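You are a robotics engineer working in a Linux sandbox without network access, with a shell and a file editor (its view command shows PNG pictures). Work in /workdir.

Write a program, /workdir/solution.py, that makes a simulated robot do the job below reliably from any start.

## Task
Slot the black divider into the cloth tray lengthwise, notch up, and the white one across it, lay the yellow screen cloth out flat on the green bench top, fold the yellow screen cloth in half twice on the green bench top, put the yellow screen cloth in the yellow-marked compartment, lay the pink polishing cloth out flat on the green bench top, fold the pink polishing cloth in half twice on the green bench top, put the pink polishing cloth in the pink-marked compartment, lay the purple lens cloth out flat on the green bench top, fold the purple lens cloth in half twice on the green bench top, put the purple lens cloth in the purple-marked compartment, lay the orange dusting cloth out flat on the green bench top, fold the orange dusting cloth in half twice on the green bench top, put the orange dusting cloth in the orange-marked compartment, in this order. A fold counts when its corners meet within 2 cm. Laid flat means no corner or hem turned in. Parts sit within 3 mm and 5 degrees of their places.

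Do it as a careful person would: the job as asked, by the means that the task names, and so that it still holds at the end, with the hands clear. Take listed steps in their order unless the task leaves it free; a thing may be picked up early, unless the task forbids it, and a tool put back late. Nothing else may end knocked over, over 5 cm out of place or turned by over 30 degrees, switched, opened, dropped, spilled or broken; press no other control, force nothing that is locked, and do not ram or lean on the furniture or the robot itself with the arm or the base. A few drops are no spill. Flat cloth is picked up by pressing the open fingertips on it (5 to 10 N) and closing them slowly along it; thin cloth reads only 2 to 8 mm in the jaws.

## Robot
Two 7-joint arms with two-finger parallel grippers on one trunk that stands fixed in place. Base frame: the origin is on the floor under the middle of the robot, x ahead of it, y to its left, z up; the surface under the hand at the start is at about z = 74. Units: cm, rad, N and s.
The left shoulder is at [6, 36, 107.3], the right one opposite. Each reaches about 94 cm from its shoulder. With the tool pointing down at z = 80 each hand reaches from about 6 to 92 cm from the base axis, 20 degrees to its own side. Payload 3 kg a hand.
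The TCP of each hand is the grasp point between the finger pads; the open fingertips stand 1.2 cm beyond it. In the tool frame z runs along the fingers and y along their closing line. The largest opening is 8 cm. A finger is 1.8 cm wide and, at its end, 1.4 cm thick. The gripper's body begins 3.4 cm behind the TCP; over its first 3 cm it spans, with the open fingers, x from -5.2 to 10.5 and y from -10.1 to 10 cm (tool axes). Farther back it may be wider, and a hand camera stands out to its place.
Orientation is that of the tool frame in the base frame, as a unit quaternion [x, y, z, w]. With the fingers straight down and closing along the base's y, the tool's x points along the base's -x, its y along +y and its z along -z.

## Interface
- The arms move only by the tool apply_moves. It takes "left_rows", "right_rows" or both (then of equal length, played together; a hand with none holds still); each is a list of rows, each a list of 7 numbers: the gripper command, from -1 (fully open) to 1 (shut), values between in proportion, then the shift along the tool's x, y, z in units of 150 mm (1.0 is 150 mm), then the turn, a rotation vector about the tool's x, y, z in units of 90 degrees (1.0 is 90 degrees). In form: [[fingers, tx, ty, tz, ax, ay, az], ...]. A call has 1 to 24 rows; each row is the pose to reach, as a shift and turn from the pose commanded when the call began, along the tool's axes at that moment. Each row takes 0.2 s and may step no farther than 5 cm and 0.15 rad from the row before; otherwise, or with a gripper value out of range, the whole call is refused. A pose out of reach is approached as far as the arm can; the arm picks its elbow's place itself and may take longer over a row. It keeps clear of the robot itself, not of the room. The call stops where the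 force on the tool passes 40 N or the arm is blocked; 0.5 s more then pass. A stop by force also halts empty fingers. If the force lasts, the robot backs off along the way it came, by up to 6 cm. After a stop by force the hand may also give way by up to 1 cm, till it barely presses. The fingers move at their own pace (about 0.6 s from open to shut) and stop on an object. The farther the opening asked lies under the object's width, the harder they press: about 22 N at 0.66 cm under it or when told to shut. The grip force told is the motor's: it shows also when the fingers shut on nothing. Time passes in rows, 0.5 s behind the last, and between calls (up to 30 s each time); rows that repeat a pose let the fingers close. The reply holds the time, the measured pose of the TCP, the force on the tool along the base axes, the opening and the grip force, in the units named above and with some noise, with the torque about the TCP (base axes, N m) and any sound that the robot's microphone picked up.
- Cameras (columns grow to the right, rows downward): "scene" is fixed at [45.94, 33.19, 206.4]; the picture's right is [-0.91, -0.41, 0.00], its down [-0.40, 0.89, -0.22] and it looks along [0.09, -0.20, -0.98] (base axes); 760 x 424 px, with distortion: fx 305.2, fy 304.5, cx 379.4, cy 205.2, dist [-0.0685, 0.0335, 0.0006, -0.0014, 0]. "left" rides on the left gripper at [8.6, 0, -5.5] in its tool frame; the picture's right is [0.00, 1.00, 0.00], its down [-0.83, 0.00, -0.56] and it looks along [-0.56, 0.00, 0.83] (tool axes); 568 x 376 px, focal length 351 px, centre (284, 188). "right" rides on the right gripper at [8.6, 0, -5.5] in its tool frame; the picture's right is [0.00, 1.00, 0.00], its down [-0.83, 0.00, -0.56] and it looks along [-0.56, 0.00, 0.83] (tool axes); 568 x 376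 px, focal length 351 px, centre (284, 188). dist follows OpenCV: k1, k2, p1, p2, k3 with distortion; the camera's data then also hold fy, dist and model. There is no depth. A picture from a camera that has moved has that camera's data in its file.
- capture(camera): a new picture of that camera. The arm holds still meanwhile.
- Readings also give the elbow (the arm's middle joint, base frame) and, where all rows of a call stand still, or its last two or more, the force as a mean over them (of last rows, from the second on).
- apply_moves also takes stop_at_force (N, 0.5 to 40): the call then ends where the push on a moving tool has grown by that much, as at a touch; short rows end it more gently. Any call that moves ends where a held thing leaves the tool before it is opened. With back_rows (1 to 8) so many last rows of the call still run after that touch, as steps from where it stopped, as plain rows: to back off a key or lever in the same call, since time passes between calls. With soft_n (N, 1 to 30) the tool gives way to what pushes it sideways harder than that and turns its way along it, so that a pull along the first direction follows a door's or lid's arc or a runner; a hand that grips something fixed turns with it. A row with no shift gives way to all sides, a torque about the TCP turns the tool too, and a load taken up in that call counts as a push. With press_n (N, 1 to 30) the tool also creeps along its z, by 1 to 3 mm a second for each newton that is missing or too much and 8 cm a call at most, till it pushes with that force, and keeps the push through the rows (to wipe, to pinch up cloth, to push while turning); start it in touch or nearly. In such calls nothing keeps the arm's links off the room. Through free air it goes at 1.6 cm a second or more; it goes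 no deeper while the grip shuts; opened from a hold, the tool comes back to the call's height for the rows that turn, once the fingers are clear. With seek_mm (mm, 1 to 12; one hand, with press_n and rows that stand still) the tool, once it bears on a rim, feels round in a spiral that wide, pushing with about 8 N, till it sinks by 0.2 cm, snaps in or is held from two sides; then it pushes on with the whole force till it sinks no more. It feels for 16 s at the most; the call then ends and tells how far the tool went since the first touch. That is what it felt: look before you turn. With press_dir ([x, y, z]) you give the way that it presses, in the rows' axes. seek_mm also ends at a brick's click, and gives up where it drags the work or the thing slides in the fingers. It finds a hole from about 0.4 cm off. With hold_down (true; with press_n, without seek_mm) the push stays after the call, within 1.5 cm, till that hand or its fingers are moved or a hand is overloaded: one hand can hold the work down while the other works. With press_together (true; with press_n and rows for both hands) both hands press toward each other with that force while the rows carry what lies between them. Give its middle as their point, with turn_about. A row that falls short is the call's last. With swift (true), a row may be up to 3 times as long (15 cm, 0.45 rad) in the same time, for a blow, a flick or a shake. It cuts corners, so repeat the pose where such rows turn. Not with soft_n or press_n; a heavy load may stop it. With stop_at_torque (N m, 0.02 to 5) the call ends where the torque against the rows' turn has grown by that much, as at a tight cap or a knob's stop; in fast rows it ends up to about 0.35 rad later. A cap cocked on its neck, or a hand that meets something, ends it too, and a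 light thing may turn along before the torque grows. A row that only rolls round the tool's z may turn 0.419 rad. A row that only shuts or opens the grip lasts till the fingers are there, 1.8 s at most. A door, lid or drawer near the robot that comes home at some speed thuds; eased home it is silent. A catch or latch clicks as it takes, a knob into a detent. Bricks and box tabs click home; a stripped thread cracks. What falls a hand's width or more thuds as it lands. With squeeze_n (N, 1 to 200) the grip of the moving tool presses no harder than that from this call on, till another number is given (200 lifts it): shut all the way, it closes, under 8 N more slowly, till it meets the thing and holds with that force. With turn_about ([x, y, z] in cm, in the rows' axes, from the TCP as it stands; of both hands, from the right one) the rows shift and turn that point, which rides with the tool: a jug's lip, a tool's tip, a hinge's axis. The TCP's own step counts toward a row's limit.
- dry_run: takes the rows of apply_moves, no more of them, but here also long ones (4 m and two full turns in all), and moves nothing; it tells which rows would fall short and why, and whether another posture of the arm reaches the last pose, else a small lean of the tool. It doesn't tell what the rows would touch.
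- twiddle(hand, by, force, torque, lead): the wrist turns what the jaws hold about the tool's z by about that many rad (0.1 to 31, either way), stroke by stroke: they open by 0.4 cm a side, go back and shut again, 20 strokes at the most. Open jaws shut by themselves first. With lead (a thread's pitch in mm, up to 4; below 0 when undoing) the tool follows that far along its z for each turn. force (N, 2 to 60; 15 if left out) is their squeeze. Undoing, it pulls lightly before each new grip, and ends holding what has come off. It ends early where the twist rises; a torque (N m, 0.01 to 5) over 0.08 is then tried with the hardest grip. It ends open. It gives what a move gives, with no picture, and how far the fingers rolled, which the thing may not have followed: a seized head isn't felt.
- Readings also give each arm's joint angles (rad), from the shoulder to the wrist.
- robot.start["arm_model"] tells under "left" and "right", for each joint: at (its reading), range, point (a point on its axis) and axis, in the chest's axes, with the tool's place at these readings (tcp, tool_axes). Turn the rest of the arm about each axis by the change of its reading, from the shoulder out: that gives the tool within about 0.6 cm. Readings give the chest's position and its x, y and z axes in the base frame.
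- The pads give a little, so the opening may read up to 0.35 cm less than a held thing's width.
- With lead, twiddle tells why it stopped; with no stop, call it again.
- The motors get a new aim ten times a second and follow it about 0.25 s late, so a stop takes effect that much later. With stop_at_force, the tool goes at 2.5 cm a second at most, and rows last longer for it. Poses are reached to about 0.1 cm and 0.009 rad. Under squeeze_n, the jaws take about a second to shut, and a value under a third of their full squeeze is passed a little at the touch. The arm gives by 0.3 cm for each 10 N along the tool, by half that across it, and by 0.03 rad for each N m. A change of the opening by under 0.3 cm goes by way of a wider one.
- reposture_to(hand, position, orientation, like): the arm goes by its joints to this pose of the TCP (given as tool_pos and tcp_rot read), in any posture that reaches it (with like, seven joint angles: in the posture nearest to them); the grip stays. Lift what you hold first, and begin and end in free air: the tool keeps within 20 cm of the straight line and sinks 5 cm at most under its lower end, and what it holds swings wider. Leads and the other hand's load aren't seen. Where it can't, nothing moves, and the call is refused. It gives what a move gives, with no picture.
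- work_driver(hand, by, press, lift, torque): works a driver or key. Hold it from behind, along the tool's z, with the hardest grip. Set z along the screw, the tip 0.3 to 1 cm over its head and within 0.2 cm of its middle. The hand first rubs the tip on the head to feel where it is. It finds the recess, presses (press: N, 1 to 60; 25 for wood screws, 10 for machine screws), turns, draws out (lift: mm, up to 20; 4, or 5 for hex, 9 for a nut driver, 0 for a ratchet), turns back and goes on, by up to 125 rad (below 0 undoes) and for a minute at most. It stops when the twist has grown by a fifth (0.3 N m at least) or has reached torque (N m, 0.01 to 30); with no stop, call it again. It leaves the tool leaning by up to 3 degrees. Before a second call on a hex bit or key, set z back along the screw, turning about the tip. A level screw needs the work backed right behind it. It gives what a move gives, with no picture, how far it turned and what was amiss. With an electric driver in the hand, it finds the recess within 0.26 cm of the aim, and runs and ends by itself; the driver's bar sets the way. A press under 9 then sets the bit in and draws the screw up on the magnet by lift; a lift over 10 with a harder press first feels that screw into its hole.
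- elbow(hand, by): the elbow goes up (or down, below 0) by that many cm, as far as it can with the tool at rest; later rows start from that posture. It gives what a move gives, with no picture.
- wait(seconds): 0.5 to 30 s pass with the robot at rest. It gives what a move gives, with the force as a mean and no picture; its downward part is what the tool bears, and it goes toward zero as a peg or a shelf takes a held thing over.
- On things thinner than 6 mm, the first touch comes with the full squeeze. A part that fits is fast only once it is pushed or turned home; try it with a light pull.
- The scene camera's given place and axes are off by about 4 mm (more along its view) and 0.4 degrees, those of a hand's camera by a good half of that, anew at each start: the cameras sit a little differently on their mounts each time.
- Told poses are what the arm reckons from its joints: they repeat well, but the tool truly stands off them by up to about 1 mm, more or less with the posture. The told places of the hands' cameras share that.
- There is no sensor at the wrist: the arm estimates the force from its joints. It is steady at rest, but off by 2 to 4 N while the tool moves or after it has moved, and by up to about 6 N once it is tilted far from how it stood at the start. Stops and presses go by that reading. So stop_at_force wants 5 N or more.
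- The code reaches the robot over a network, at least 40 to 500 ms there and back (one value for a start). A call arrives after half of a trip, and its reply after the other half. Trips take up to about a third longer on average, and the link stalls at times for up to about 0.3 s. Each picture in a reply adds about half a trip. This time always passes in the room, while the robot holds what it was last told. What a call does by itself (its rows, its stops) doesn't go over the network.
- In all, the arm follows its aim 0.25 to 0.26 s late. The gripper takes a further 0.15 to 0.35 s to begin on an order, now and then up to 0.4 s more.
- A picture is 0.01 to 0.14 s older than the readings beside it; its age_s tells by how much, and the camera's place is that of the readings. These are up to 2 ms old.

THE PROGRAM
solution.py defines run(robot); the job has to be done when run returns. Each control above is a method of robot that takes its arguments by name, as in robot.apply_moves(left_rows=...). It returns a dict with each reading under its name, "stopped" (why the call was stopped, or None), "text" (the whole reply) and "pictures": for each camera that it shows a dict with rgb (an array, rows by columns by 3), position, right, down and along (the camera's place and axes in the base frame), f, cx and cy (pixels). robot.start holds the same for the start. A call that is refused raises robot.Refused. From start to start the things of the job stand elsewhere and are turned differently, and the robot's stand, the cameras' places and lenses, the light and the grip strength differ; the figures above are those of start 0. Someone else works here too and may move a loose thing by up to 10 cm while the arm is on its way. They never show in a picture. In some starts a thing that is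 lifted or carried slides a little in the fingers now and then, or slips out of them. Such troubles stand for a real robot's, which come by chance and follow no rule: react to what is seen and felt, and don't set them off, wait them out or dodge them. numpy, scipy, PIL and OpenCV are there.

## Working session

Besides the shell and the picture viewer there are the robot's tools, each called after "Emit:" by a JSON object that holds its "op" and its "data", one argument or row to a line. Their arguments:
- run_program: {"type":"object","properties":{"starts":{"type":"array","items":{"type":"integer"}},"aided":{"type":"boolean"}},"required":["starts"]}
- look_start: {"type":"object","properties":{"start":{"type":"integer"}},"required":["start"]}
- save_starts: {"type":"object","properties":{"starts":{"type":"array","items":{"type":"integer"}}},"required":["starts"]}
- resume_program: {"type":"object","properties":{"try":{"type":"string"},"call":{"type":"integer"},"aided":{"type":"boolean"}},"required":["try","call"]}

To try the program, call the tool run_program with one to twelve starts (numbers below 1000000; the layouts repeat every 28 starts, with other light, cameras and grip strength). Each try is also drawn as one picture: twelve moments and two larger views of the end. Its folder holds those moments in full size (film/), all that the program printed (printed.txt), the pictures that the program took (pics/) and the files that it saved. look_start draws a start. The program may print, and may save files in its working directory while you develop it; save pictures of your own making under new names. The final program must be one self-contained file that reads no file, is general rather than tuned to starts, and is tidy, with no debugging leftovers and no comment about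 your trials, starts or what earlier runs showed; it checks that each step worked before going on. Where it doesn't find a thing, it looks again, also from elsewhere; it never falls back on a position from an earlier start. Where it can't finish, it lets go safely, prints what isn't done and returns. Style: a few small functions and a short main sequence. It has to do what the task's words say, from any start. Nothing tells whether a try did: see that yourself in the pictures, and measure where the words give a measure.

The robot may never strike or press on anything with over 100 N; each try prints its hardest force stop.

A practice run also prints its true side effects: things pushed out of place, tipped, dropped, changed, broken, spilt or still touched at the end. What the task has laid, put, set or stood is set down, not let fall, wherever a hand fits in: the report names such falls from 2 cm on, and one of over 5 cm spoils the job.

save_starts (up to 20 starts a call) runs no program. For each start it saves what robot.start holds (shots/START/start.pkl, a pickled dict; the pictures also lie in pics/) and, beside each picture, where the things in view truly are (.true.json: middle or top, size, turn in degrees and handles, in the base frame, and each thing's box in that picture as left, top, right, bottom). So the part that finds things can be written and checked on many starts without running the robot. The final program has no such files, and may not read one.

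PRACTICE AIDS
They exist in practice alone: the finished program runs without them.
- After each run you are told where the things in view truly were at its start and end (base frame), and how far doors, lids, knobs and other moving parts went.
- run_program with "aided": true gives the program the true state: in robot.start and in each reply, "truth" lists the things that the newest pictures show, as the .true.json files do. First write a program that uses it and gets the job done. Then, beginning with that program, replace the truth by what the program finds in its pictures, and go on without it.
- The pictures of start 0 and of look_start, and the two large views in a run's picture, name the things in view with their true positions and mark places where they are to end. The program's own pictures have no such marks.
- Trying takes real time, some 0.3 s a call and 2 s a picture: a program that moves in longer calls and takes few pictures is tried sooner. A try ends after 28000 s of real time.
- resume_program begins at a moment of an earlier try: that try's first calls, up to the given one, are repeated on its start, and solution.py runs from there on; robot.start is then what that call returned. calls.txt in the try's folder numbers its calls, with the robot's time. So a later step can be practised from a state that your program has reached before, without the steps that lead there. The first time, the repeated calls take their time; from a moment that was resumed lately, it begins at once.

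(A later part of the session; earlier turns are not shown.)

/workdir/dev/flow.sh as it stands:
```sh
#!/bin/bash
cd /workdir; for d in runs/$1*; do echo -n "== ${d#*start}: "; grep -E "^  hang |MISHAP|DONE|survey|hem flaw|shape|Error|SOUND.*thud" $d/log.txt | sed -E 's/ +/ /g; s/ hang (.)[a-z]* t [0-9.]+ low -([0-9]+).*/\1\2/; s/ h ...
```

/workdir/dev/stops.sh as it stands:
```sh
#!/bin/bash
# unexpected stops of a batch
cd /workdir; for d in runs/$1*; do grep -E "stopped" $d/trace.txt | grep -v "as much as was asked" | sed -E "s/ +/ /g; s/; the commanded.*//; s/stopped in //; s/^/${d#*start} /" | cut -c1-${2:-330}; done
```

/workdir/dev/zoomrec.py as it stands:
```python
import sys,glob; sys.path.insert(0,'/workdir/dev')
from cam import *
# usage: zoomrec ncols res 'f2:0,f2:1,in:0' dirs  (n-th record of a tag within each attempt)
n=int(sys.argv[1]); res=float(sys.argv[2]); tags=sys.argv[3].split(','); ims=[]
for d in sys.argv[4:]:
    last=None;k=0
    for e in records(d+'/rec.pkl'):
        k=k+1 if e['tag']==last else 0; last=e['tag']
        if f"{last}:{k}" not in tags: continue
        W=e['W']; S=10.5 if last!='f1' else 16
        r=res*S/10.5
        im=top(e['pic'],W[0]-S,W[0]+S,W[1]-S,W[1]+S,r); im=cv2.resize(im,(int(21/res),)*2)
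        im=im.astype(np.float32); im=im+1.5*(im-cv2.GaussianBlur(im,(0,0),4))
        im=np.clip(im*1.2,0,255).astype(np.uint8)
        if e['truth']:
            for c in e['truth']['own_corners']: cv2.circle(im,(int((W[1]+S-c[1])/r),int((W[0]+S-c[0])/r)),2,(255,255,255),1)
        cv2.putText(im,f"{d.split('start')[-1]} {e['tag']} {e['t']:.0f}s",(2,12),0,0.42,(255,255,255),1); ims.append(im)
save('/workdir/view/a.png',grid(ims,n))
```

```bash
cd /workdir; bash dev/flow.sh 127; bash dev/stops.sh 127 | cut -c1-200; grep -c '!!' runs/127*/log.txt | tr '\n' ' '
```

```text
== 205: DONE black 130.0 DONE white 172.6 DONE yellow 202.0 DONE pink 234.5 l21 r30  lay@342 a369 d33.6 h0.6  lay@385 a613 d35.8  lay@428 a618 d36.1 b0.15r0.32  f1@478 a313 d25.5 b0.41r0.32  f1@516 a311 d25.4 b0.60r0.42  f2@593 a162 d2.  f2@611 a165 d2.4 b1.36r0.97 MISHAP 611.2  the second fold is uneven l15 r22 l23 r29  lay@818 a374 d31.7 h1.0  lay@859 a613 d35.2  lay@903 a620 d35.9 b0.16r0.25  f1@950 a310 d25.2 b0.38r0.35  f2@1024 a163 d2.  f2@1043 a160 d1.9 b0.88r0.63  f2@1052 a161 d1.9  in@1105 a174 d2. b1.58r1.21 MISHAP 1105.7  the cloth does not lie folded in its compartment 
== 206: MISHAP 231.9  the black divider would not go in MISHAP 271.1  the black divider was not found MISHAP 298.5  the black divider was not found MISHAP 321.3  the black divider was not found MISHAP 351.2  the black divider was not found MISHAP 381.6  the black divider was not found 
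== 207: DONE black 108.1 MISHAP 127.0  the divider is not in the fingers DONE white 173.6 DONE yellow 211.1 l17 l17 r30  lay@354 a406 d33.5 h1.4  lay@404 a635 d35.1  lay@443 a647 d35.6 b0.22r0.24  f1@487 a307 d25. b0.42r0.32  f2@554 a157 d16.5  f2@569 a160 d16.7 MISHAP 569.3  the pink cloth lies rumpled l26 r29  lay@681 a416 d33. h0.9  lay@732 a624 d35.1  lay@772 a644 d35.6 b0.16r0.19  f1@814 a310 d25. b0.49r0.38  f2@878 a157 d14.3  f2@894 a157 d14. MISHAP 894.6  the pink cloth lies rumpled l29  lay@974 a372 d28.2 h1.0  lay@1023 a633 d35.  lay@1062 a645 d35.9 b0.17r0.21  f1@1105 a297 d24.4 b1.16r0.82 MISHAP 1105.6  the first fold is uneven 
== 208: DONE black 102.5 DONE white 141.0 DONE yellow 165.2 DONE pink 198.2 l26 r30  lay@305 a388 d33.4 h1.2  lay@343 a616 d35.4  lay@383 a621 d35.7 b0.23r0.26  f1@422 a320 d24.9 b0.20r0.16  f2@486 a171 d1.8  f2@502 a171 d1.8 b0.57r0.47 MISHAP 502.5  the second fold is uneven l23 r29  lay@613 a362 d32.7 h1.0  lay@651 a613 d35.7  lay@692 a610 d36. b0.18r0.26  f1@735 a319 d25.1 b0.18r0.34  f2@803 a168 d1.9  f2@819 a168 d1.6 b0.45r0.33  f2@825 a169 d1.6  in@874 a180 d1.2 b1.04r0.78 DONE purple 874.7 l20 r31  lay@967 a372 d33.2 h0.7  lay@1016 a617 d35.6  lay@1058 a621 d35.9 b0.12r0.27  f1@1106 a324 d25.2 b0.26r0.25  f2@1172 a169 d2.  f2@1188 a170 d2.5 b1.51r1.06 MISHAP 1188.8  the second fold is uneven 
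== 209: DONE black 112.2 DONE white 152.9 l26 r30  lay@261 a192 d35. l26 r30  lay@376 a395 d32.6 h1.5  lay@428 a623 d35.4  lay@469 a631 d35.9 b0.24r0.25  f1@512 a317 d25.2 b0.40r0.33  f2@576 a164 d1.3  f2@592 a164 d1.2 b0.37r0.26  f2@601 a164 d1.2  in@647 a170 d1.6 b0.92r0.85 DONE yellow 647.7 l14 r32  lay@758 a404 d35.4 h1.4  lay@797 a606 d35.8  lay@835 a621 d36.1 b0.85r0.67 h0.8  lay@874 a622 d35.6  lay@914 a626 d35.5 b0.16r0.18  f1@956 a315 d25.2 b0.41r0.30  f2@1022 a173 d2.4  f2@1037 a172 d2.5 b1.28r0.92 MISHAP 1037.1  the second fold is uneven 
== 210: DONE black 126.9 DONE white 173.1 DONE yellow 203.3 DONE pink 240.8 l20 r28 l31  lay@393 a371 d33.9 h1.2  lay@434 a606 d35.4  lay@476 a612 d35.7 b0.11r0.32  f1@527 a308 d25.1 b0.31r0.30  f2@600 a159 d2.7  f2@616 a161 d2.9 b1.23r0.92 MISHAP 616.4  the second fold is uneven l22 r30  lay@735 a372 d33.9 h1.2  lay@776 a618 d35.6  lay@821 a622 d35.8 b0.09r0.13  f1@866 a307 d25.3 b0.25r0.19  f2@936 a156 d1.  f2@953 a156 d0.9 b0.24r0.28  f2@961 a156 d0.9  in@1011 a169 d1.2 b0.84r0.73 DONE purple 1011.5 
== 211: DONE black 116.5 DONE white 161.9 DONE yellow 192.3 DONE pink 223.2 l21 r25 l26 r24 l22 r25 l27 MISHAP 482.4  the cloth would not open l24 r29  lay@603 a371 d33.2 h2.2  lay@642 a604 d35.4  lay@686 a606 d36. b0.14r0.34  f1@730 a310 d26.7 b1.32r1.43 MISHAP 730.1  the first fold is uneven l22 r29  lay@850 a391 d31.8 h1.1  lay@888 a614 d35.5  lay@929 a618 d35.8 b0.11r0.21  f1@974 a316 d25.5 b0.49r0.35  f2@1049 a157 d0.8  f2@1066 a160 d0.8 MISHAP 1066.3  the purple cloth lies rumpled 
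== 212: DONE black 114.7 DONE white 158.2 DONE yellow 185.7 l15 l15 r29  lay@359 a383 d33.1 h0.8  lay@398 a625 d35.6  lay@439 a633 d35.9 b0.22r0.17  f1@479 a316 d25.3 b0.29r0.22  f2@547 a160 d1.2  f2@564 a161 d1.2 b0.26r0.26  f2@574 a162 d1.2  in@621 a185 d0.7 b1.28r1.02 DONE pink 621.4 l22 r31  lay@738 a421 d34.3 h0.9  lay@778 a604 d35.1  lay@818 a616 d35.9 b0.25r0.44  f1@872 a312 d25.3 b0.30r0.31  f2@939 a163 d2.  f2@956 a164 d2. b0.84r0.58  f2@967 a164 d2.  in@1018 a174 d3. b1.10r0.83 DONE purple 1018.8 
== 213: DONE black 127.2 DONE white 172.7 DONE yellow 221.8 DONE pink 260.5 DONE purple 296.3 l14 r31  lay@422 a418 d34.1 h0.6  lay@462 a617 d35.5  lay@508 a617 d35.9 b0.37r0.23  f1@561 a321 d25. b0.30r0.30  f2@637 a167 d1.9  f2@654 a169 d2.1 b1.09r0.85 MISHAP 654.9  the second fold is uneven l14 r22 l21 r23 l22 r22 l23 MISHAP 947.1  the cloth would not open 
== 217: DONE black 135.5 DONE white 177.5 DONE yellow 209.4 DONE pink 244.6 DONE purple 273.6 l18 r29  lay@373 a378 d33.2 h0.8  lay@421 a622 d34.9  lay@461 a632 d35.8 b0.32r0.26  f1@506 a311 d25.3 b0.34r0.24  f1@540 a311 d25.2 b0.34r0.32  f2@606 a155 d1.3  f2@621 a158 d1.4 b0.50r0.34  f2@631 a158 d1.4  in@679 a162 d0.5 b0.80r0.73 DONE orange 679.3 
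== 219: DONE black 112.7 DONE white 171.5 DONE yellow 201.3 DONE pink 233.8 l20 r22 l27 r30  lay@400 a375 d33.5 h1.3  lay@438 a601 d35.4  lay@479 a605 d36. b0.10r0.18  f1@525 a298 d25.4 b0.56r0.41  f1@558 a298 d25.3 b0.33r0.29  f2@624 a152 d1.3  f2@638 a152 d1.3 MISHAP 638.0  the purple cloth lies rumpled l22 r29  lay@748 a357 d33.1 h0.7  lay@785 a579 d35.2  lay@832 a599 d35.5 b0.11r0.46  f1@872 a298 d25.4 b0.36r0.29  f2@936 a146 d1.  f2@951 a149 d1.2 b0.32r0.37  f2@957 a149 d1.2  in@1003 a154 d1.3 b0.49r0.32 DONE purple 1003.8 
== 223: DONE black 120.2 DONE white 165.7 l23 r28 l31  lay@311 a349 d34. h1.5  lay@349 a625 d35.9  lay@393 a628 d35.9 b0.16r0.22  f1@435 a316 d25.4 b0.24r0.23  f2@502 a166 d1.5  f2@516 a165 d1.4 b0.61r0.48  f2@524 a166 d1.4  in@570 a167 d2.1 b0.85r0.61 DONE yellow 570.4 l12 r31  lay@678 a388 d34.5 h1.1  lay@718 a619 d35.6  lay@763 a614 d35.9 b0.19r0.27  f1@806 a311 d25.2 b0.17r0.21  f2@873 a171 d3.7  f2@888 a174 d3.6 b0.88r0.74 MISHAP 888.5  the second fold is uneven l19 r30  lay@996 a363 d34.2 h1.9  lay@1032 a356 d32.3 h11.9 l27 r31  outline = survey(rig, site, colour)  File "solution.py", line 1492, in survey 
205 657.3 l [31.96 13.45 75.64 -0.11 -0.23 -0. 0.76] F[-0.7 0.4 2.3] q[ 0.4 0.34 0.12 2.77 -0.8 0.05 1.32] {} row 14 (left hand): the held thing left the tool
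205 832.8 l [ 45.92 24.13 75.65 -69.61 -0.01 5.44 1.7 ] F[-0.8 -1.2 0.9] q[ 0.56 0.41 -0.18 2.65 0.3 0.02 -1.11] r [ 53.76 3.13 75.65 110.79 -0.23 -5.73 1.61] F[ 2.3 -0.4 -1.7] q[ 0.54 0.71 0.13 1.97 
205 962.9 r [43.38 2.47 75.76 71.17 0.11 -6.14 1.59] F[ 1.3 -1.3 -0.9] q[ 0.97 0.56 -0.15 2.25 -0.06 0.28 -0.34] {} row 20 (right hand): the held thing left the tool
207 123.7 r [73.05 0.62 84.02 87.73 -0.4 -0.25 0. ] F[ 0.5 -0.8 -1.1] q[ 0.4 0.98 0.15 1.16 -0.16 1.01 -0.96] {} row 1 (right hand): the held thing left the tool
207 200.2 l [36.67 19.99 75.74 -0.34 0.35 -0.46 0.43] F[ 1.6 -0.2 1.3] q[ 0.21 0.33 0.08 2.78 -0.78 0.03 1.06] {} row 15 (left hand): the held thing left the tool
207 365.6 l [ 45.79 23.98 75.65 -67.82 0.45 6.11 1.45] F[0.6 0.2 1. ] q[ 0.46 0.41 -0.16 2.66 -0.13 -0.01 -0.73] r [ 54.42 2.41 75.67 111.62 -0.17 -6.49 1.72] F[-0.6 0.6 0. ] q[ 0.57 0.7 0.09 1.98 -0.
207 694.4 l [ 45.43 23.64 75.68 -70.02 0.02 6.17 1.65] F[ 1. -0.4 1. ] q[ 0.48 0.4 -0.18 2.67 -0.16 -0.01 -0.73] r [ 53.42 1.82 75.7 109.83 0.15 -6.2 1.55] F[ 0.6 1.7 -0.7] q[ 0.58 0.68 0.08 2.03 -0.2
207 985.9 l [ 52.16 17.49 75.58 -103.83 0.12 5.73 1.75] F[-0.5 1.6 4.7] q[ 0.42 0.5 -0.03 2.42 0.02 0.12 -1.44] r [46.77 -4.54 75.6 76.1 -0.07 -5.48 1.72] F[-1.5 2.7 6.1] q[ 0.71 0.53 -0.06 2.33 -0.21
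208 317.1 l [ 46.63 24.04 75.68 -69.03 -0.15 5.88 1.5 ] F[0.6 0.7 1.7] q[ 0.49 0.41 -0.17 2.64 0. 0.02 -0.87] r [ 54.81 2.58 75.64 110.26 0.48 -6.1 1.54] F[ 0.3 -0.1 0.5] q[ 0.61 0.71 0.05 1.97 -0.17 
208 978.9 l [ 48.58 23.22 75.71 -82.36 0.04 6.74 1.73] F[ 0.5 -2. 1.5] q[ 0.47 0.44 -0.13 2.59 0.13 0.01 -1.21] r [51.63 0.33 75.68 97.56 0.21 -6.68 1.47] F[0. 0.2 0.5] q[ 0.63 0.64 0.03 2.11 -0.25 0.
210 747.8 l [ 48.34 28.18 75.64 -78.79 0.01 5.94 1.71] F[ 1.2 -0.5 0.9] q[ 0.21 0.42 -0.08 2.62 -0.35 0.01 -0.89] r [ 52.91 5.47 75.69 101.05 -0. -5.94 1.71] F[0.9 2.6 1.1] q[ 0.68 0.72 0.04 1.94 -0.2
212 750.4 l [ 46.73 17.25 75.62 -70.03 0.18 6.14 1.7 ] F[-1.4 -2.4 6.8] q[ 0.59 0.44 -0.15 2.56 -0.16 0.07 -0.61] r [ 54.55 -4.25 75.67 109.51 0.21 -6.45 1.68] F[ 1.4 -0.8 1.5] q[ 0.47 0.63 0.09 2.13 
213 244.5 l [43.02 50.3 75.5 -0.23 0.12 -0.23 0.48] F[-0.8 1.2 1. ] q[-0.56 0.38 0.11 2.67 -0.36 0.1 -0.1 ] {} row 15 (left hand): the held thing left the tool
219 820.2 l [ 35.58 27.57 75.38 -130.1 0.01 -0.26 3.54] F[-1.2 0.7 2.4] q[ 0.53 0.33 0.01 2.82 1.15 -0.01 -2.88] r [56.96 8.68 75.41 48.16 0.41 0.07 3.48] F[ 0.4 -1. 0.6] q[ 0.79 0.85 -0.08 1.65 0.1 0
223 324.0 l [ 52.1 26.18 75.64 -106.12 -0.11 6.54 1.66] F[-0.8 -0.2 1.5] q[ 0.18 0.47 0.02 2.51 -0.04 0.05 -1.62] r [45.78 3.98 75.65 73.41 0.27 -6.35 1.69] F[-0.3 -1.3 0.4] q[ 0.86 0.61 -0.07 2.16 -0
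223 1008.4 l [ 46.4 34.15 75.57 -76.12 0.39 4.52 1.56] F[-0.4 0.5 1.6] q[ 0.03 0.39 -0.04 2.68 -0.3 -0.01 -1.04] r [ 52. 11.49 75.63 103.43 0.35 -4.69 1.74] F[-2.7 -0.3 -0.8] q[ 0.71 0.8 0.09 1.78 -0.
runs/127_start205/log.txt:9 runs/127_start206/log.txt:0 runs/127_start207/log.txt:0 runs/127_start208/log.txt:9 runs/127_start209/log.txt:4 runs/127_start210/log.txt:3 runs/127_start211/log.txt:7 runs/127_start212/log.txt:10 runs/127_start213/log.txt:5 runs/127_start217/log.txt:12 runs/127_start219/log.txt:4 runs/127_start223/log.txt:3 
```

```bash
cd /workdir && cp -r src src_127; cat dev/shear.py; python3 dev/shear.py 127; grep -h '!!' runs/127*/log.txt | sed -E 's/!! [0-9.]+//' | cut -c1-150 | sed -E 's/[0-9.]+/N/g' | sort | uniq -c | sort -rn | head
```

```text
import glob,re,sys,numpy as np
np.set_printoptions(precision=1,suppress=True,linewidth=200,sign=' ')
for d in sorted(sum([glob.glob(f'runs/{a}_*') for a in sys.argv[1:]],[])):
    try: L=open(d+'/log.txt').read().split('\n')
    except Exception: continue
    R={}
    for l in L:
        m=re.match(r'   rel ([a-z ]+) (\[\[.*\]\]) ([0-9.]+)',l)
        if m:
            R[m[1]]=(np.array(eval(m[2])),m[3])
            if m[1]=='folded' and 'strip' in R and 'land' in R:
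                s,a,f=R['strip'][0],R['land'][0],R['folded'][0]; w=R.get('wiped',R.get('opened',R['folded']))[0]
                print(d[5:],'strip far %5.1f near %5.1f'%(s[1,0]-s[0,0],s[2,0]-s[3,0]),'| land: ib shift %5.1f grip dz %4.1f ob %4.1f'%(a[2,0]-a[3,0]-s[2,0]+s[3,0],a[1,2]-a[0,2],a[3,0]-s[3,0]-25),'| top-grip',w[:2,0]-a[1,0],f[:2,0]-a[1,0],'| side',f[:3,1]-f[3,1],R['folded'][1])
127_start205 strip far   0.7 near   0.7 | land: ib shift  -0.3 grip dz  0.6 ob  1.0 | top-grip [-2.4 -3.6] [-3.5 -4.2] | side [ 0.8  1.4 -0.4] 2.4
127_start205 strip far   0.4 near   0.2 | land: ib shift   0.1 grip dz -0.1 ob  0.5 | top-grip [-1.3 -3.9] [-3.3 -4.4] | side [ 0.2  0.7 -0.2] 1.9
127_start208 strip far  -0.1 near  -0.1 | land: ib shift  -1.3 grip dz  0.5 ob  0.8 | top-grip [-1.4 -3.4] [-2.5 -4. ] | side [ 0.2  0.4  0.1] 1.8
127_start208 strip far  -0.2 near  -0.4 | land: ib shift  -0.5 grip dz  0.3 ob  0.4 | top-grip [-1.1 -3.5] [-2.3 -3.5] | side [ 0.1  0.4  0. ] 1.6
127_start208 strip far   0.2 near   0.3 | land: ib shift  -0.5 grip dz  0.2 ob  1.2 | top-grip [-1.8 -3.1] [-4.2 -4.5] | side [ 1.9  1.6  0. ] 2.5
127_start209 strip far   0.2 near   0.4 | land: ib shift  -0.5 grip dz  0.6 ob  0.8 | top-grip [-1.1 -2.4] [-2.4 -2.7] | side [-0.5 -0.3  0. ] 1.2
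127_start209 strip far   1.7 near   0.3 | land: ib shift   0.0 grip dz  1.1 ob  2.1 | top-grip [-2.2 -3.3] [-3.8 -4.1] | side [ 1.8  0.7 -0.2] 2.5
127_start210 strip far   0.3 near   0.2 | land: ib shift   0.2 grip dz  1.1 ob  0.1 | top-grip [ 1.3 -1.1] [-0.5 -1.7] | side [-1.3 -0.9  0.1] 2.9
127_start210 strip far   0.1 near   0.0 | land: ib shift  -0.2 grip dz  0.6 ob  0.4 | top-grip [-1.6 -2.9] [-3.  -3.2] | side [ 0.2  0.4  0.2] 0.9
127_start212 strip far   0.2 near   0.1 | land: ib shift   0.3 grip dz -0.1 ob  0.7 | top-grip [-2.  -2.2] [-3.  -2.9] | side [ 0.7  0.6 -0.5] 1.2
127_start212 strip far   0.6 near   0.2 | land: ib shift  -0.1 grip dz  0.3 ob  0.5 | top-grip [-3.9 -4.1] [-3.7 -4.5] | side [ 0.2  0.4 -0.3] 2.0
127_start213 strip far   0.3 near   0.0 | land: ib shift   0.0 grip dz  0.0 ob  1.0 | top-grip [-1.5 -3.5] [-3.4 -4.5] | side [ 0.2  0.6 -0.3] 2.1
127_start217 strip far   0.9 near   0.7 | land: ib shift   0.0 grip dz  0.1 ob  0.4 | top-grip [-2.1 -2.2] [-3.5 -3.3] | side [ 1.   0.4 -0.1] 1.4
127_start219 strip far   0.3 near   0.3 | land: ib shift  -0.2 grip dz  0.3 ob  0.0 | top-grip [-1.8 -2.2] [-3.4 -3.1] | side [ 0.6  0.5  0. ] 1.2
127_start223 strip far   0.3 near   0.0 | land: ib shift  -0.2 grip dz  0.4 ob  0.4 | top-grip [-1.5 -1.7] [-2.6 -2.5] | side [-0.7 -0.7  0.1] 1.4
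127_start223 strip far  -0.1 near  -0.1 | land: ib shift   0.3 grip dz  2.7 ob  1.2 | top-grip [-2.6 -2.8] [-4.5 -4.4] | side [-0.1  0.1 -0.5] 3.6
     52     N N ['left : row N (row N: the arm would meet the other arm; short by N cm and N rad)']
      9     N ['left : row N (row N: the arm is stretched; short by N cm and N rad)']
      4     N N []
      1     N []
```

```bash
cd /workdir && for d in runs/127*; do grep -E "skew|rel (strip|land|opened|folded|stowed)|end moved|MISHAP.*(fold|rumpled)|DONE|rumples" $d/log.txt | grep -v -E "DONE (black|white)" | sed -E "s/ +/ /g; s/, /,/g; s/ rel //" | awk -v n=${d#*start} '/skew/{printf "\n%s %s", n, $0; next} /rumples|end moved|MISHAP|DONE/{printf " %s", $0; next} {printf "\n   %s", $0}'; done | cut -c1-200
```

```text
 DONE yellow 202.0 DONE pink 234.5
205  skew 0.68  rumples 0.08
   strip [[-0.4,-0.2,0.1],[-0.2,0.1,0.7],[-25.4,-0.4,0.4],[-25.7,0.1,0.1]] 25.5  rumples 0.13
   strip [[-1.0,-0.0,0.1],[-0.3,0.2,0.9],[-25.0,-0.3,0.3],[-25.7,0.3,0.1]] 25.4  end moved [0.9,-0.1]
   land [[3.7,0.7,1.7],[3.6,0.8,2.3],[0.7,0.2,0.5],[0.3,0.6,0.1]] 3.9
   opened [[1.2,2.0,1.1],[0.0,1.8,0.1],[0.7,0.1,0.5],[0.3,0.6,0.1]] 2.0  rumples 0.11  rumples 0.1
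   folded [[0.1,1.5,0.7],[-0.6,2.1,-0.6],[0.6,0.3,0.5],[0.4,0.7,0.1]] 2.4 MISHAP 611.2 ('purple',) the second fold is uneven
205  skew 0.31  rumples 0.08
   strip [[-0.5,-0.2,0.2],[-0.1,0.1,0.6],[-25.1,-0.3,0.9],[-25.3,-0.0,-0.2]] 25.2  end moved [0.6,-0.0]
   land [[3.3,0.7,1.8],[3.3,0.4,1.7],[0.5,0.1,0.8],[0.2,0.3,0.1]] 3.6
   opened [[2.0,-0.3,0.8],[-0.6,0.3,-0.1],[0.4,0.0,0.3],[0.2,0.3,0.1]] 2.8  rumples 0.12  rumples 0.1
   folded [[0.0,0.4,0.8],[-1.1,0.9,-0.6],[0.4,0.0,0.3],[0.3,0.2,0.1]] 1.9  rumples 0.1  rumples 0.14
   stowed [[6.8,1.4,1.2],[7.8,-0.2,0.5],[7.0,1.3,0.7],[6.6,0.9,0.5]] 2.0 MISHAP 1105.7 ('purple',) the cloth does not lie folded in its compartment DONE yellow 211.1
207  skew 0.8  rumples 0.1
   strip [[-0.1,0.3,0.1],[-1.6,0.9,0.2],[-24.7,0.6,1.6],[-25.1,0.1,0.0]] 25.0  end moved [0.3,-0.3]
   land [[3.0,1.1,1.3],[13.8,9.8,1.4],[0.3,0.1,0.8],[0.1,0.1,0.0]] 16.8
   opened [[2.2,-0.2,0.6],[14.0,9.7,1.4],[0.4,0.3,1.0],[0.1,0.1,0.0]] 17.0  rumples 0.57  rumples 0.59 MISHAP 569.3 ('pink',) the pink cloth lies rumpled
207  skew 0.21  rumples 0.12
   strip [[-0.1,0.4,0.1],[-1.6,0.1,0.5],[-24.5,0.0,0.5],[-25.1,0.2,0.1]] 25.0  end moved [0.2,-0.2]
   land [[2.9,-0.0,2.2],[12.0,8.4,2.4],[2.0,-1.4,0.3],[0.0,0.2,0.1]] 14.7
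   opened [[0.5,0.1,0.7],[12.3,7.8,2.1],[2.1,-1.5,0.2],[0.0,0.1,0.1]] 14.6  rumples 1.04  rumples 1.06 MISHAP 894.6 ('pink',) the pink cloth lies rumpled
207  skew 0.4  rumples 0.13 MISHAP 1105.6 ('pink',) the first fold is uneven DONE yellow 165.2 DONE pink 198.2
208  skew 0.66  rumples 0.1
   strip [[-0.3,0.1,0.1],[-0.4,0.0,0.8],[-25.2,-0.0,0.4],[-25.1,0.1,0.1]] 24.9  end moved [0.4,-0.0]
   land [[3.2,0.7,1.5],[3.2,0.3,2.0],[-0.7,0.2,0.1],[0.7,0.2,0.1]] 4.3
   opened [[1.8,0.6,1.0],[-0.2,0.6,0.3],[-0.8,0.3,0.1],[0.7,0.2,0.1]] 2.8  rumples 0.11  rumples 0.12
   folded [[0.7,0.4,1.0],[-0.8,0.6,0.1],[-0.7,0.3,0.0],[0.7,0.2,0.1]] 1.8 MISHAP 502.5 ('purple',) the second fold is uneven
208  skew 1.15  rumples 0.1
   strip [[-0.2,-0.1,0.1],[-0.4,0.2,0.3],[-25.3,-0.2,0.5],[-24.9,-0.0,0.0]] 25.1  end moved [-0.1,0.0]
   land [[2.7,0.6,1.8],[2.6,0.3,2.1],[-0.4,0.3,0.4],[0.5,0.2,0.1]] 3.5
   opened [[1.5,0.3,0.6],[-0.9,0.9,0.3],[-0.3,0.3,0.4],[0.5,0.2,0.0]] 2.5  rumples 0.12  rumples 0.11
   folded [[0.3,0.3,0.8],[-0.9,0.6,0.3],[-0.3,0.2,0.3],[0.5,0.2,0.0]] 1.6  rumples 0.11  rumples 0.3
   stowed [[7.2,1.3,1.3],[7.4,0.3,0.9],[7.5,0.8,0.9],[6.9,1.1,0.5]] 1.2 DONE purple 874.7
208  skew 0.93  rumples 0.1
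   strip [[-0.6,0.2,0.1],[-0.4,0.2,0.7],[-25.3,-0.1,0.6],[-25.6,0.1,0.0]] 25.2  end moved [0.6,-0.0]
   land [[3.5,0.9,1.7],[3.5,0.6,1.9],[0.4,0.5,0.6],[0.6,0.2,0.1]] 3.4
   opened [[1.7,1.0,1.6],[0.4,1.2,0.5],[0.5,0.4,0.4],[0.6,0.2,0.1]] 2.0  rumples 0.13  rumples 0.16
   folded [[-0.7,2.1,0.5],[-1.0,1.8,-0.7],[0.6,0.2,0.4],[0.8,0.2,0.1]] 2.5 MISHAP 1188.8 ('orange',) the second fold is uneven
209  skew 0.44  rumples 0.08
   strip [[-0.6,-0.0,0.2],[-0.4,0.2,0.3],[-25.2,-0.3,0.2],[-25.6,-0.0,0.1]] 25.2  end moved [0.3,-0.0]
   land [[3.2,0.1,1.3],[3.1,-0.2,1.9],[0.1,0.5,0.3],[0.2,0.1,0.1]] 3.5
   opened [[2.0,-0.3,1.0],[0.7,0.0,0.6],[0.0,0.1,0.2],[0.2,0.1,0.1]] 2.1  rumples 0.08  rumples 0.08
   folded [[0.7,-0.4,1.0],[0.4,-0.2,0.5],[0.0,0.1,0.3],[0.2,0.1,0.1]] 1.2  rumples 0.08  rumples 0.08
   stowed [[7.1,0.5,1.7],[7.3,-0.3,0.9],[7.3,-0.7,0.6],[7.1,-0.2,0.5]] 1.6 DONE yellow 647.7
209  skew 0.47  rumples 0.09
   strip [[-2.1,1.5,0.1],[-0.4,0.1,0.4],[-25.3,-0.3,0.5],[-25.6,-0.0,0.4]] 25.2  end moved [1.4,-0.3]
   land [[4.0,2.1,1.2],[4.1,0.0,2.3],[1.8,-0.5,0.7],[1.5,-0.4,0.4]] 3.7
   opened [[1.9,1.4,1.5],[0.8,0.3,0.5],[1.5,-0.6,0.5],[1.5,-0.4,0.3]] 2.3  rumples 0.17  rumples 0.1
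   folded [[0.3,1.4,1.4],[-0.0,0.3,0.3],[1.3,-0.6,0.4],[1.5,-0.4,0.2]] 2.5 MISHAP 1037.1 ('pink',) the second fold is uneven DONE yellow 203.3 DONE pink 240.8
210  skew -0.51  rumples 0.09
   strip [[-0.5,-0.0,0.1],[-0.2,0.1,0.7],[-25.1,-0.1,0.6],[-25.3,-0.1,0.0]] 25.1  end moved [0.4,-0.0]
   land [[4.4,0.5,0.4],[3.1,-0.2,1.5],[0.2,0.3,1.2],[-0.2,0.1,0.1]] 4.5
   opened [[4.4,-0.3,1.2],[2.0,-0.6,0.9],[0.2,0.2,0.7],[-0.2,0.1,0.1]] 4.7  rumples 0.11  rumples 0.12
   folded [[2.6,-1.3,0.6],[1.4,-0.9,0.7],[0.1,0.1,0.7],[0.2,-0.0,0.0]] 2.9 MISHAP 616.4 ('purple',) the second fold is uneven
210  skew 0.11  rumples 0.09
   strip [[-0.2,-0.1,0.1],[-0.1,-0.0,0.6],[-25.3,-0.2,0.3],[-25.3,-0.1,0.1]] 25.3  end moved [0.5,-0.0]
   land [[3.3,0.5,1.3],[3.2,0.4,1.9],[-0.1,0.2,0.3],[0.1,0.1,0.1]] 3.7
   opened [[1.6,0.2,1.4],[0.3,0.5,0.4],[-0.1,0.2,0.2],[0.0,0.0,0.1]] 2.1  rumples 0.08  rumples 0.08
   folded [[0.2,0.2,1.0],[0.0,0.4,0.4],[-0.2,0.2,0.2],[0.0,0.0,0.1]] 0.9  rumples 0.08  rumples 0.1
   stowed [[7.4,1.0,1.3],[7.4,-0.1,0.8],[7.6,0.2,0.6],[7.2,0.3,0.5]] 1.2 DONE purple 1011.5 DONE yellow 192.3 DONE pink 223.2
211  skew 1.25  rumples 0.17 MISHAP 730.1 ('purple',) the first fold is uneven
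211  skew 0.29  rumples 0.12
   strip [[-0.8,-0.3,0.5],[-0.3,-0.0,0.7],[-25.2,-0.5,0.6],[-25.8,0.1,0.1]] 25.5  end moved [1.8,-0.8]
   land [[4.5,0.4,2.5],[4.5,-0.0,2.4],[2.7,-1.4,0.7],[1.9,-0.9,0.1]] 3.8
   opened [[3.1,-1.2,0.5],[2.7,-1.2,0.4],[2.3,-1.4,0.2],[1.9,-0.9,0.1]] 1.3  rumples 0.26  rumples 0.3 MISHAP 1066.3 ('purple',) the purple cloth lies rumpled DONE yellow 185.7
212  skew 0.66  rumples 0.09
   strip [[-0.2,0.1,0.4],[-0.0,0.1,0.5],[-25.2,-0.1,0.5],[-25.3,0.1,0.1]] 25.3  end moved [0.7,-0.0]
   land [[3.4,1.0,2.1],[3.3,0.6,2.0],[0.8,0.1,0.6],[0.4,0.4,0.1]] 3.6
   opened [[1.3,1.3,0.6],[1.1,0.8,0.5],[0.8,-0.1,0.4],[0.5,0.3,0.1]] 1.5  rumples 0.1  rumples 0.1
   folded [[0.3,1.0,0.5],[0.4,0.9,0.4],[0.6,-0.2,0.4],[0.5,0.3,0.1]] 1.2  rumples 0.1  rumples 0.2
   stowed [[6.6,-0.0,1.0],[6.9,-0.4,0.9],[7.2,0.2,0.8],[7.0,0.0,0.5]] 0.7 DONE pink 621.4
212  skew 1.06  rumples 0.11
   strip [[-0.5,-0.1,0.1],[0.1,0.1,0.5],[-25.0,-0.2,0.5],[-25.2,0.2,0.1]] 25.3  end moved [0.5,-0.0]
   land [[3.4,0.9,1.9],[3.3,0.4,2.2],[0.4,0.1,0.5],[0.3,0.4,0.1]] 3.7
   opened [[-0.6,0.9,0.3],[-0.8,0.8,-0.9],[0.3,0.1,0.3],[0.3,0.4,0.1]] 1.8  rumples 0.1  rumples 0.12
   folded [[-0.4,0.6,0.5],[-1.2,0.8,-0.9],[0.1,0.1,0.3],[0.3,0.4,0.1]] 2.0  rumples 0.12  rumples 0.11
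   stowed [[8.4,0.9,1.1],[8.8,-1.0,0.5],[7.0,1.0,0.7],[6.6,1.0,0.5]] 3.0 DONE purple 1018.8 DONE yellow 221.8 DONE pink 260.5 DONE purple 296.3
213  skew 0.82  rumples 0.11
   strip [[-0.4,0.0,0.1],[-0.1,0.2,0.2],[-25.1,0.0,0.6],[-25.1,0.3,0.2]] 25.0  end moved [0.7,-0.0]
   land [[3.6,0.8,1.5],[3.6,0.2,1.5],[0.9,0.1,0.6],[0.9,0.5,0.4]] 2.9
   opened [[2.1,0.3,0.9],[0.1,0.7,0.2],[0.8,0.2,0.4],[0.9,0.5,0.2]] 2.2  rumples 0.24  rumples 0.14
   folded [[0.2,0.7,0.6],[-0.9,1.1,-0.5],[0.8,0.2,0.4],[0.9,0.5,0.2]] 2.1 MISHAP 654.9 ('orange',) the second fold is uneven DONE yellow 209.4 DONE pink 244.6 DONE purple 273.6
217  skew 0.12  rumples 0.09
   strip [[-0.3,0.0,0.1],[-0.1,0.1,0.2],[-24.9,-0.1,0.6],[-25.5,0.1,0.0]] 25.3  rumples 0.11
   strip [[-1.0,0.3,0.4],[-0.1,0.1,0.9],[-24.6,-0.1,0.6],[-25.3,0.1,0.0]] 25.2  end moved [0.3,-0.0]
   land [[3.0,1.0,2.1],[2.9,0.4,2.2],[0.8,0.0,0.7],[0.1,0.2,-0.1]] 3.7
   opened [[0.8,1.7,0.6],[0.7,0.5,0.7],[0.8,0.0,0.6],[0.1,0.2,0.1]] 1.8  rumples 0.11  rumples 0.1
   folded [[-0.6,1.2,0.5],[-0.4,0.6,0.5],[0.4,0.1,0.3],[0.1,0.2,0.1]] 1.4  rumples 0.1  rumples 0.13
   stowed [[7.6,-0.0,1.0],[7.9,0.1,0.8],[7.8,0.3,0.7],[7.7,0.1,0.5]] 0.5 DONE orange 679.3 DONE yellow 201.3 DONE pink 233.8
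219  skew 0.59  rumples 0.14
   strip [[0.2,-0.1,0.1],[-0.4,0.8,0.1],[-25.1,-0.6,0.7],[-25.2,-0.2,0.5]] 25.4  rumples 0.15
   strip [[0.1,-0.2,1.0],[-0.5,0.9,0.6],[-25.0,-0.6,0.7],[-25.2,-0.2,0.5]] 25.3  end moved [1.0,-0.0]
   land [[3.9,-0.1,1.8],[3.9,1.1,1.7],[1.0,-0.2,1.0],[0.4,0.4,0.5]] 3.8
   opened [[0.9,-0.1,0.9],[2.3,0.8,1.4],[0.8,-0.3,0.6],[0.4,0.3,0.4]] 2.2  rumples 0.42  rumples 0.39 MISHAP 638.0 ('purple',) the purple cloth lies rumpled
219  skew 0.58  rumples 0.12
   strip [[0.1,-0.1,0.1],[0.4,-0.0,0.4],[-24.7,-0.0,1.5],[-25.0,-0.0,-0.1]] 25.4  end moved [0.5,-0.0]
   land [[3.3,0.9,1.9],[3.2,0.3,2.2],[0.1,0.1,0.8],[-0.0,0.1,-0.1]] 4.0
   opened [[1.4,1.1,1.2],[1.0,0.8,1.2],[-0.0,0.1,0.6],[-0.0,0.1,0.1]] 2.1  rumples 0.14  rumples 0.13
   folded [[-0.2,0.7,1.0],[0.1,0.6,0.8],[-0.0,0.1,0.3],[-0.0,0.1,0.0]] 1.2  rumples 0.12  rumples 0.15
   stowed [[7.6,0.4,1.8],[7.8,-0.0,1.6],[8.1,-0.1,1.1],[7.9,0.2,0.5]] 1.3 DONE purple 1003.8
223  skew 0.91  rumples 0.12
   strip [[-0.3,0.1,0.1],[0.0,0.1,0.2],[-25.4,-0.1,0.3],[-25.4,0.1,0.1]] 25.4  end moved [0.3,-0.0]
   land [[3.2,0.2,1.4],[3.2,-0.3,1.8],[-0.2,0.5,0.3],[0.0,0.3,0.1]] 3.8
   opened [[1.7,-0.3,0.9],[1.5,-0.3,0.6],[-0.2,0.5,0.3],[0.0,0.3,0.1]] 2.1  rumples 0.12  rumples 0.13
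   folded [[0.6,-0.4,0.8],[0.7,-0.4,0.5],[-0.3,0.4,0.2],[0.0,0.3,0.1]] 1.4  rumples 0.13  rumples 0.21
   stowed [[6.8,1.2,1.2],[7.7,0.8,0.9],[7.7,-0.7,0.6],[7.2,-0.3,0.5]] 2.1 DONE yellow 570.4
223  skew 0.89  rumples 0.12
   strip [[0.0,-0.0,0.3],[-0.1,0.1,0.6],[-25.2,-0.0,0.8],[-25.1,0.0,-0.3]] 25.2  end moved [1.0,-0.0]
   land [[3.8,1.0,0.4],[3.8,-0.3,3.1],[1.3,-0.5,0.6],[1.1,-0.1,0.1]] 4.0
   opened [[1.2,-0.0,2.2],[1.0,0.9,-2.9],[1.3,-0.5,0.2],[1.1,-0.1,0.1]] 5.2  rumples 0.14  rumples 0.13
   folded [[-0.7,-0.2,-1.0],[-0.6,0.0,-2.6],[1.4,-0.6,0.3],[1.1,-0.1,0.1]] 3.6 MISHAP 888.5 ('pink',) the second fold is uneven
```

```bash
cd /workdir && grep -A8 "skew" runs/127_start207/log.txt | cut -c1-170; grep -A8 "skew" runs/127_start212/log.txt | cut -c1-170; grep -E "MOUNT|calib" runs/127_start{207,219}/log.txt | cut -c1-200; python3 dev/zoomrec.py 6 0.07 f1:2,lay:2 runs/127_start207 runs/127_start211
```

```text
   skew 0.8
   pinch 462.3 0 [75.44, 75.45] [(4.9, 0.23), (2.4, 0.26)]
   grips 0.23 13.5 [ 5.1 -9.8  2.4] 0.26 11.3 [ 1.7 10.4  3.8]
   grips 0.23 13.2 [ 5.1 -1.4 11.5] 0.26 11.3 [ 5.7 -1.1 10.2]
   corners doubled [[19.6, 0.9, 76.8], [42.5, -3.4, 77.9], [43.2, -6.3, 77.6], [19.1, -1.2, 77.6]]
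   elbow 485.8 1.4 right [1.107, 0.267, -0.286] [0.723, 0.26, 0.133] 0.05 None
 survey pink f1 t 487.2 area 307 (0.51, 75.7) [ 1.6  1.8 23.1 23.5 24.6 25. ]
   rumples 0.1
  shape [12.42 25.08 12.32 24.63] blunt 0.42 ragged 0.32
--
   skew 0.21
   pinch 787.1 0 [75.43, 75.48] [(3.8, 0.2), (1.7, 0.23)]
   grips 0.2 30.0 [  4.8 -10.5   3.6] 0.23 30.1 [ 1.8 10.2  4. ]
   grips 0.2 30.0 [ 4.7 -0.5 12.2] 0.23 29.6 [ 5.2 -0.8 10.3]
   corners doubled [[20.0, 1.4, 76.5], [19.9, -0.4, 76.6], [42.7, -6.4, 77.8], [41.2, -6.0, 77.4]]
   elbow 810.9 2.0 left [0.571, -0.082, -0.522] [-0.087, -0.075, 0.124] 0.05 None
   elbow 812.9 1.6 right [1.103, 0.265, -0.283] [0.696, 0.255, 0.161] 0.05 None
 survey pink f1 t 814.5 area 310 (0.51, 75.9) [ 0.7  1.6 22.9 23.5 24.4 25. ]
   rumples 0.12
--
   skew 0.4
   pinch 1078.3 0 [75.42, 75.47] [(2.8, 0.2), (2.9, 0.23)]
   grips 0.2 29.3 [ 4.7 10.5  2.6] 0.23 30.6 [ 1.7 10.2  4. ]
   grips 0.2 30.3 [ 1.2  6.2 10. ] 0.23 30.7 [ 4.9  2.5 10.1]
   corners doubled [[43.3, -3.9, 77.9], [41.5, -9.5, 78.0], [21.0, -8.8, 80.1], [25.3, 4.9, 79.1]]
   elbow 1104.1 1.5 right [1.122, 0.265, -0.304] [0.726, 0.253, 0.127] 0.06 None
 survey pink f1 t 1105.6 area 297 (0.49, 75.8) [ 0.2  5.7 18.7 18.8 24.2 24.4]
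   rumples 0.13
  shape [12.63 25.44 12.35 22.81] blunt 1.16 ragged 0.82
   skew 0.66
   pinch 452.5 0 [75.45, 75.46] [(2.9, 0.2), (3.5, 0.22)]
   grips 0.2 32.6 [  5.  -10.4   3.6] 0.22 32.0 [ 2.1 10.3  3.8]
   grips 0.2 32.1 [ 5.1 -0.  12.4] 0.24 31.8 [ 5.4  1.1 10.3]
   corners doubled [[42.4, -8.6, 77.4], [42.4, -8.1, 77.6], [20.1, 0.2, 76.6], [19.8, -1.0, 76.6]]
   !! 463.7 6.8 5.4 ['left : row 4 (row 4: the arm would meet the other arm; short by 1.6 cm and 0.017 rad)']
   elbow 478.0 1.7 left [0.333, -0.07, -0.286] [-0.099, -0.068, 0.14] 0.02 None
 survey pink f1 t 479.7 area 316 (0.52, 75.3) [ 0.2  0.5 25.  25.1 25.1 25.3]
   rumples 0.09
--
   skew 1.06
   pinch 840.6 0 [75.43, 75.45] [(3.1, 0.22), (2.9, 0.22)]
   grips 0.22 16.4 [ 5.  10.2  3.8] 0.22 32.3 [ 2.5 10.2  3.6]
   grips 0.22 16.4 [ 5.3  0.1 12.1] 0.24 32.0 [6.4 1.5 9.6]
   corners doubled [[43.0, -8.8, 77.9], [40.9, -7.5, 77.3], [20.1, 0.3, 76.8], [20.2, -0.4, 76.6]]
   !! 851.7 7.4 6.7 ['left : row 3 (row 3: the arm would meet the other arm; short by 0.6 cm and 0.035 rad)']
   !! 852.5 7.2 6.9 ['left : row 1 (row 1: the arm would meet the other arm; short by 0.4 cm and 0.017 rad)']
   !! 853.4 7.2 6.8 ['left : row 1 (row 1: the arm would meet the other arm; short by 0.4 cm and 0.017 rad)']
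   !! 855.4 4.6 3.8 ['left : row 2 (row 2: the arm would meet the other arm; short by 0.6 cm and 0.0 rad)']
runs/127_start207/log.txt:calib right 12 [-0.02 -0.12  0.03  0.04  0.01  0.01] rms 0.09 tray [ 45.   -31.02]
runs/127_start207/log.txt:calib left 12 [-0.18 -0.1   0.18 -0.05 -0.32  0.11] rms 0.2 tray [ 44.97 -31.2 ]
runs/127_start207/log.txt:MOUNT {'left': [-0.175, -0.098, 0.18, -0.045, -0.318, 0.114], 'right': [-0.02, -0.116, 0.029, 0.037, 0.008, 0.007]}
runs/127_start219/log.txt:calib right 12 [ 0.07 -0.31 -0.13  0.14  0.21  0.01] rms 0.14 tray [ 44.92 -20.96]
runs/127_start219/log.txt:calib left 12 [ 0.11  0.12 -0.1   0.11  0.02 -0.07] rms 0.12 tray [ 44.88 -20.99]
runs/127_start219/log.txt:MOUNT {'left': [0.108, 0.12, -0.103, 0.105, 0.023, -0.067], 'right': [0.065, -0.309, -0.134, 0.137, 0.206, 0.015]}
```

```bash
cd /workdir && sed -n 1,200p runs/127_start206/log.txt | grep -v -E "marks|bars|elbow" | head -70 | cut -c1-190; cat dev/zoomrec.py dev/showhang.py
```

```text
calib right 12 [ 0.05  0.13 -0.01 -0.03  0.16 -0.01] rms 0.06 tray [ 45.09 -25.94]
calib left 12 [-0.12 -0.23  0.05 -0.3  -0.08  0.05] rms 0.1 tray [ 45.1  -25.94]
MOUNT {'left': [-0.115, -0.228, 0.046, -0.295, -0.076, 0.047], 'right': [0.053, 0.128, -0.008, -0.03, 0.157, -0.007]}
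   notch 50.62 0.6
   notch 115.85 -0.08
   false touch 51.2 left 76.81 [65.58 35.54 76.68]
   pinch 62.6 0 [76.65] [(0.3, 0.2)]
   grips 0.2 34.1 [4.8 0.8 7.9]
   notch 25.24 1.84
divider black left [68.5  24.85] 44.34 [0.03 0.03]
  took 0.31
  tray [ 45.07 -25.98] 0.2
    down 107.1 [ 42.97 -25.95  78.58] F [ 1.7 -2.3  0.9] ([45.1, -25.9, 76.1], -180.0, 0) [45.0, -26.0]
   seek 113.3 [ 42.95 -26.01  78.59] stopped in row 2 (left hand): it sank and bears again, or is held from two sides; the commanded pose is now the measured one ['stopped in row 2 (left han
    sought 113.3 [ 42.95 -26.01  78.59] F [1.1 0.4 1. ] ([45.1, -25.9, 76.1], -180.0, 1) [45.0, -25.9]
  tray [ 45.14 -25.93] 0.23
    down 132.9 [ 42.98 -25.84  78.59] F [ 0.3 -2.7  0.7] ([45.1, -25.8, 76.1], -180.0, 0) [45.1, -25.8]
   seek 137.5 [ 42.78 -25.7   78.55] stopped in row 2 (left hand): it sank and bears again, or is held from two sides; the commanded pose is now the measured one ['stopped in row 2 (left han
    sought 137.5 [ 42.78 -25.7   78.55] F [ 3.7 -2.4  1.4] ([45.0, -25.7, 76.1], -180.0, 1) [45.0, -25.7]
  tray [ 45.11 -25.71] 0.15
    down 157.1 [ 42.89 -25.68  78.58] F [ 1.1 -1.7 -2. ] ([45.1, -25.6, 76.1], 180.0, 0) [45.0, -25.7]
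   seek 164.3 [ 42.66 -25.8   78.53] stopped in row 2 (left hand): it sank and bears again, or is held from two sides; the commanded pose is now the measured one ['stopped in row 2 (left han
    sought 164.3 [ 42.66 -25.8   78.53] F [ 1.8 -1.2 -0.1] ([44.9, -25.7, 76.1], 180.0, 1) [44.9, -25.7]
  tray [ 44.94 -25.76] 0.15
    down 184.0 [ 42.78 -25.74  78.55] F [2.1 0.5 1.5] ([45.0, -25.7, 76.1], 180.0, 0) [44.9, -25.7]
   seek 191.1 [ 42.55 -25.84  78.54] stopped in row 2 (left hand): it sank and bears again, or is held from two sides; the commanded pose is now the measured one ['stopped in row 2 (left han
    sought 191.1 [ 42.55 -25.84  78.54] F [2.8 0.5 1.2] ([44.7, -25.8, 76.1], 180.0, 1) [44.8, -25.7]
    down 212.3 [66.91 23.34 78.26] F [ 0.8  0.  -0.2] ([68.4, 24.9, 75.9], -136.0, 1) None
   seek 229.6 [66.94 23.29 78.03] None []
    sought 229.6 [66.94 23.29 78.03] F [3.5 2.5 8.1] ([68.4, 24.8, 75.7], -136.0, 0) None
MISHAP 231.9 ('black',) the black divider would not go in
MISHAP 271.1 ('black',) the black divider was not found
MISHAP 298.5 ('black',) the black divider was not found
MISHAP 321.3 ('black',) the black divider was not found
MISHAP 351.2 ('black',) the black divider was not found
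MISHAP 381.6 ('black',) the black divider was not found
import sys,glob; sys.path.insert(0,'/workdir/dev')
from cam import *
# usage: zoomrec ncols res 'f2:0,f2:1,in:0' dirs  (n-th record of a tag within each attempt)
n=int(sys.argv[1]); res=float(sys.argv[2]); tags=sys.argv[3].split(','); ims=[]
for d in sys.argv[4:]:
    last=None;k=0
    for e in records(d+'/rec.pkl'):
        k=k+1 if e['tag']==last else 0; last=e['tag']
        if f"{last}:{k}" not in tags: continue
        W=e['W']; S=10.5 if last!='f1' else 16
        r=res*S/10.5
        im=top(e['pic'],W[0]-S,W[0]+S,W[1]-S,W[1]+S,r); im=cv2.resize(im,(int(21/res),)*2)
        im=im.astype(np.float32); im=im+1.5*(im-cv2.GaussianBlur(im,(0,0),4))
        im=np.clip(im*1.2,0,255).astype(np.uint8)
        if e['truth']:
            for c in e['truth']['own_corners']: cv2.circle(im,(int((W[1]+S-c[1])/r),int((W[0]+S-c[0])/r)),2,(255,255,255),1)
        cv2.putText(im,f"{d.split('start')[-1]} {e['tag']} {e['t']:.0f}s",(2,12),0,0.42,(255,255,255),1); ims.append(im)
save('/workdir/view/a.png',grid(ims,n))
import sys,glob; sys.path.insert(0,'/workdir/dev')
from cam import *
ims=[]; sc=float(sys.argv[1])
for a in sys.argv[2:]:
    d,k=a.split(':'); e=pickle.load(open(d+'/hang.pkl','rb'))[int(k)]
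    for v in e['views']:
        p=v['pic']; im=p['rgb'].copy()
        for (u,w),c in zip(project(p,v['corners']),[(255,0,0),(0,255,0),(0,128,255),(255,255,255)]): cv2.circle(im,(int(u),int(w)),5,c,1)
        ims.append(cv2.resize(im[::-1,::-1][:,150:-150],None,fx=sc,fy=sc,interpolation=cv2.INTER_AREA))
save('/workdir/view/b.png',grid(ims,len(e['views'])))
```

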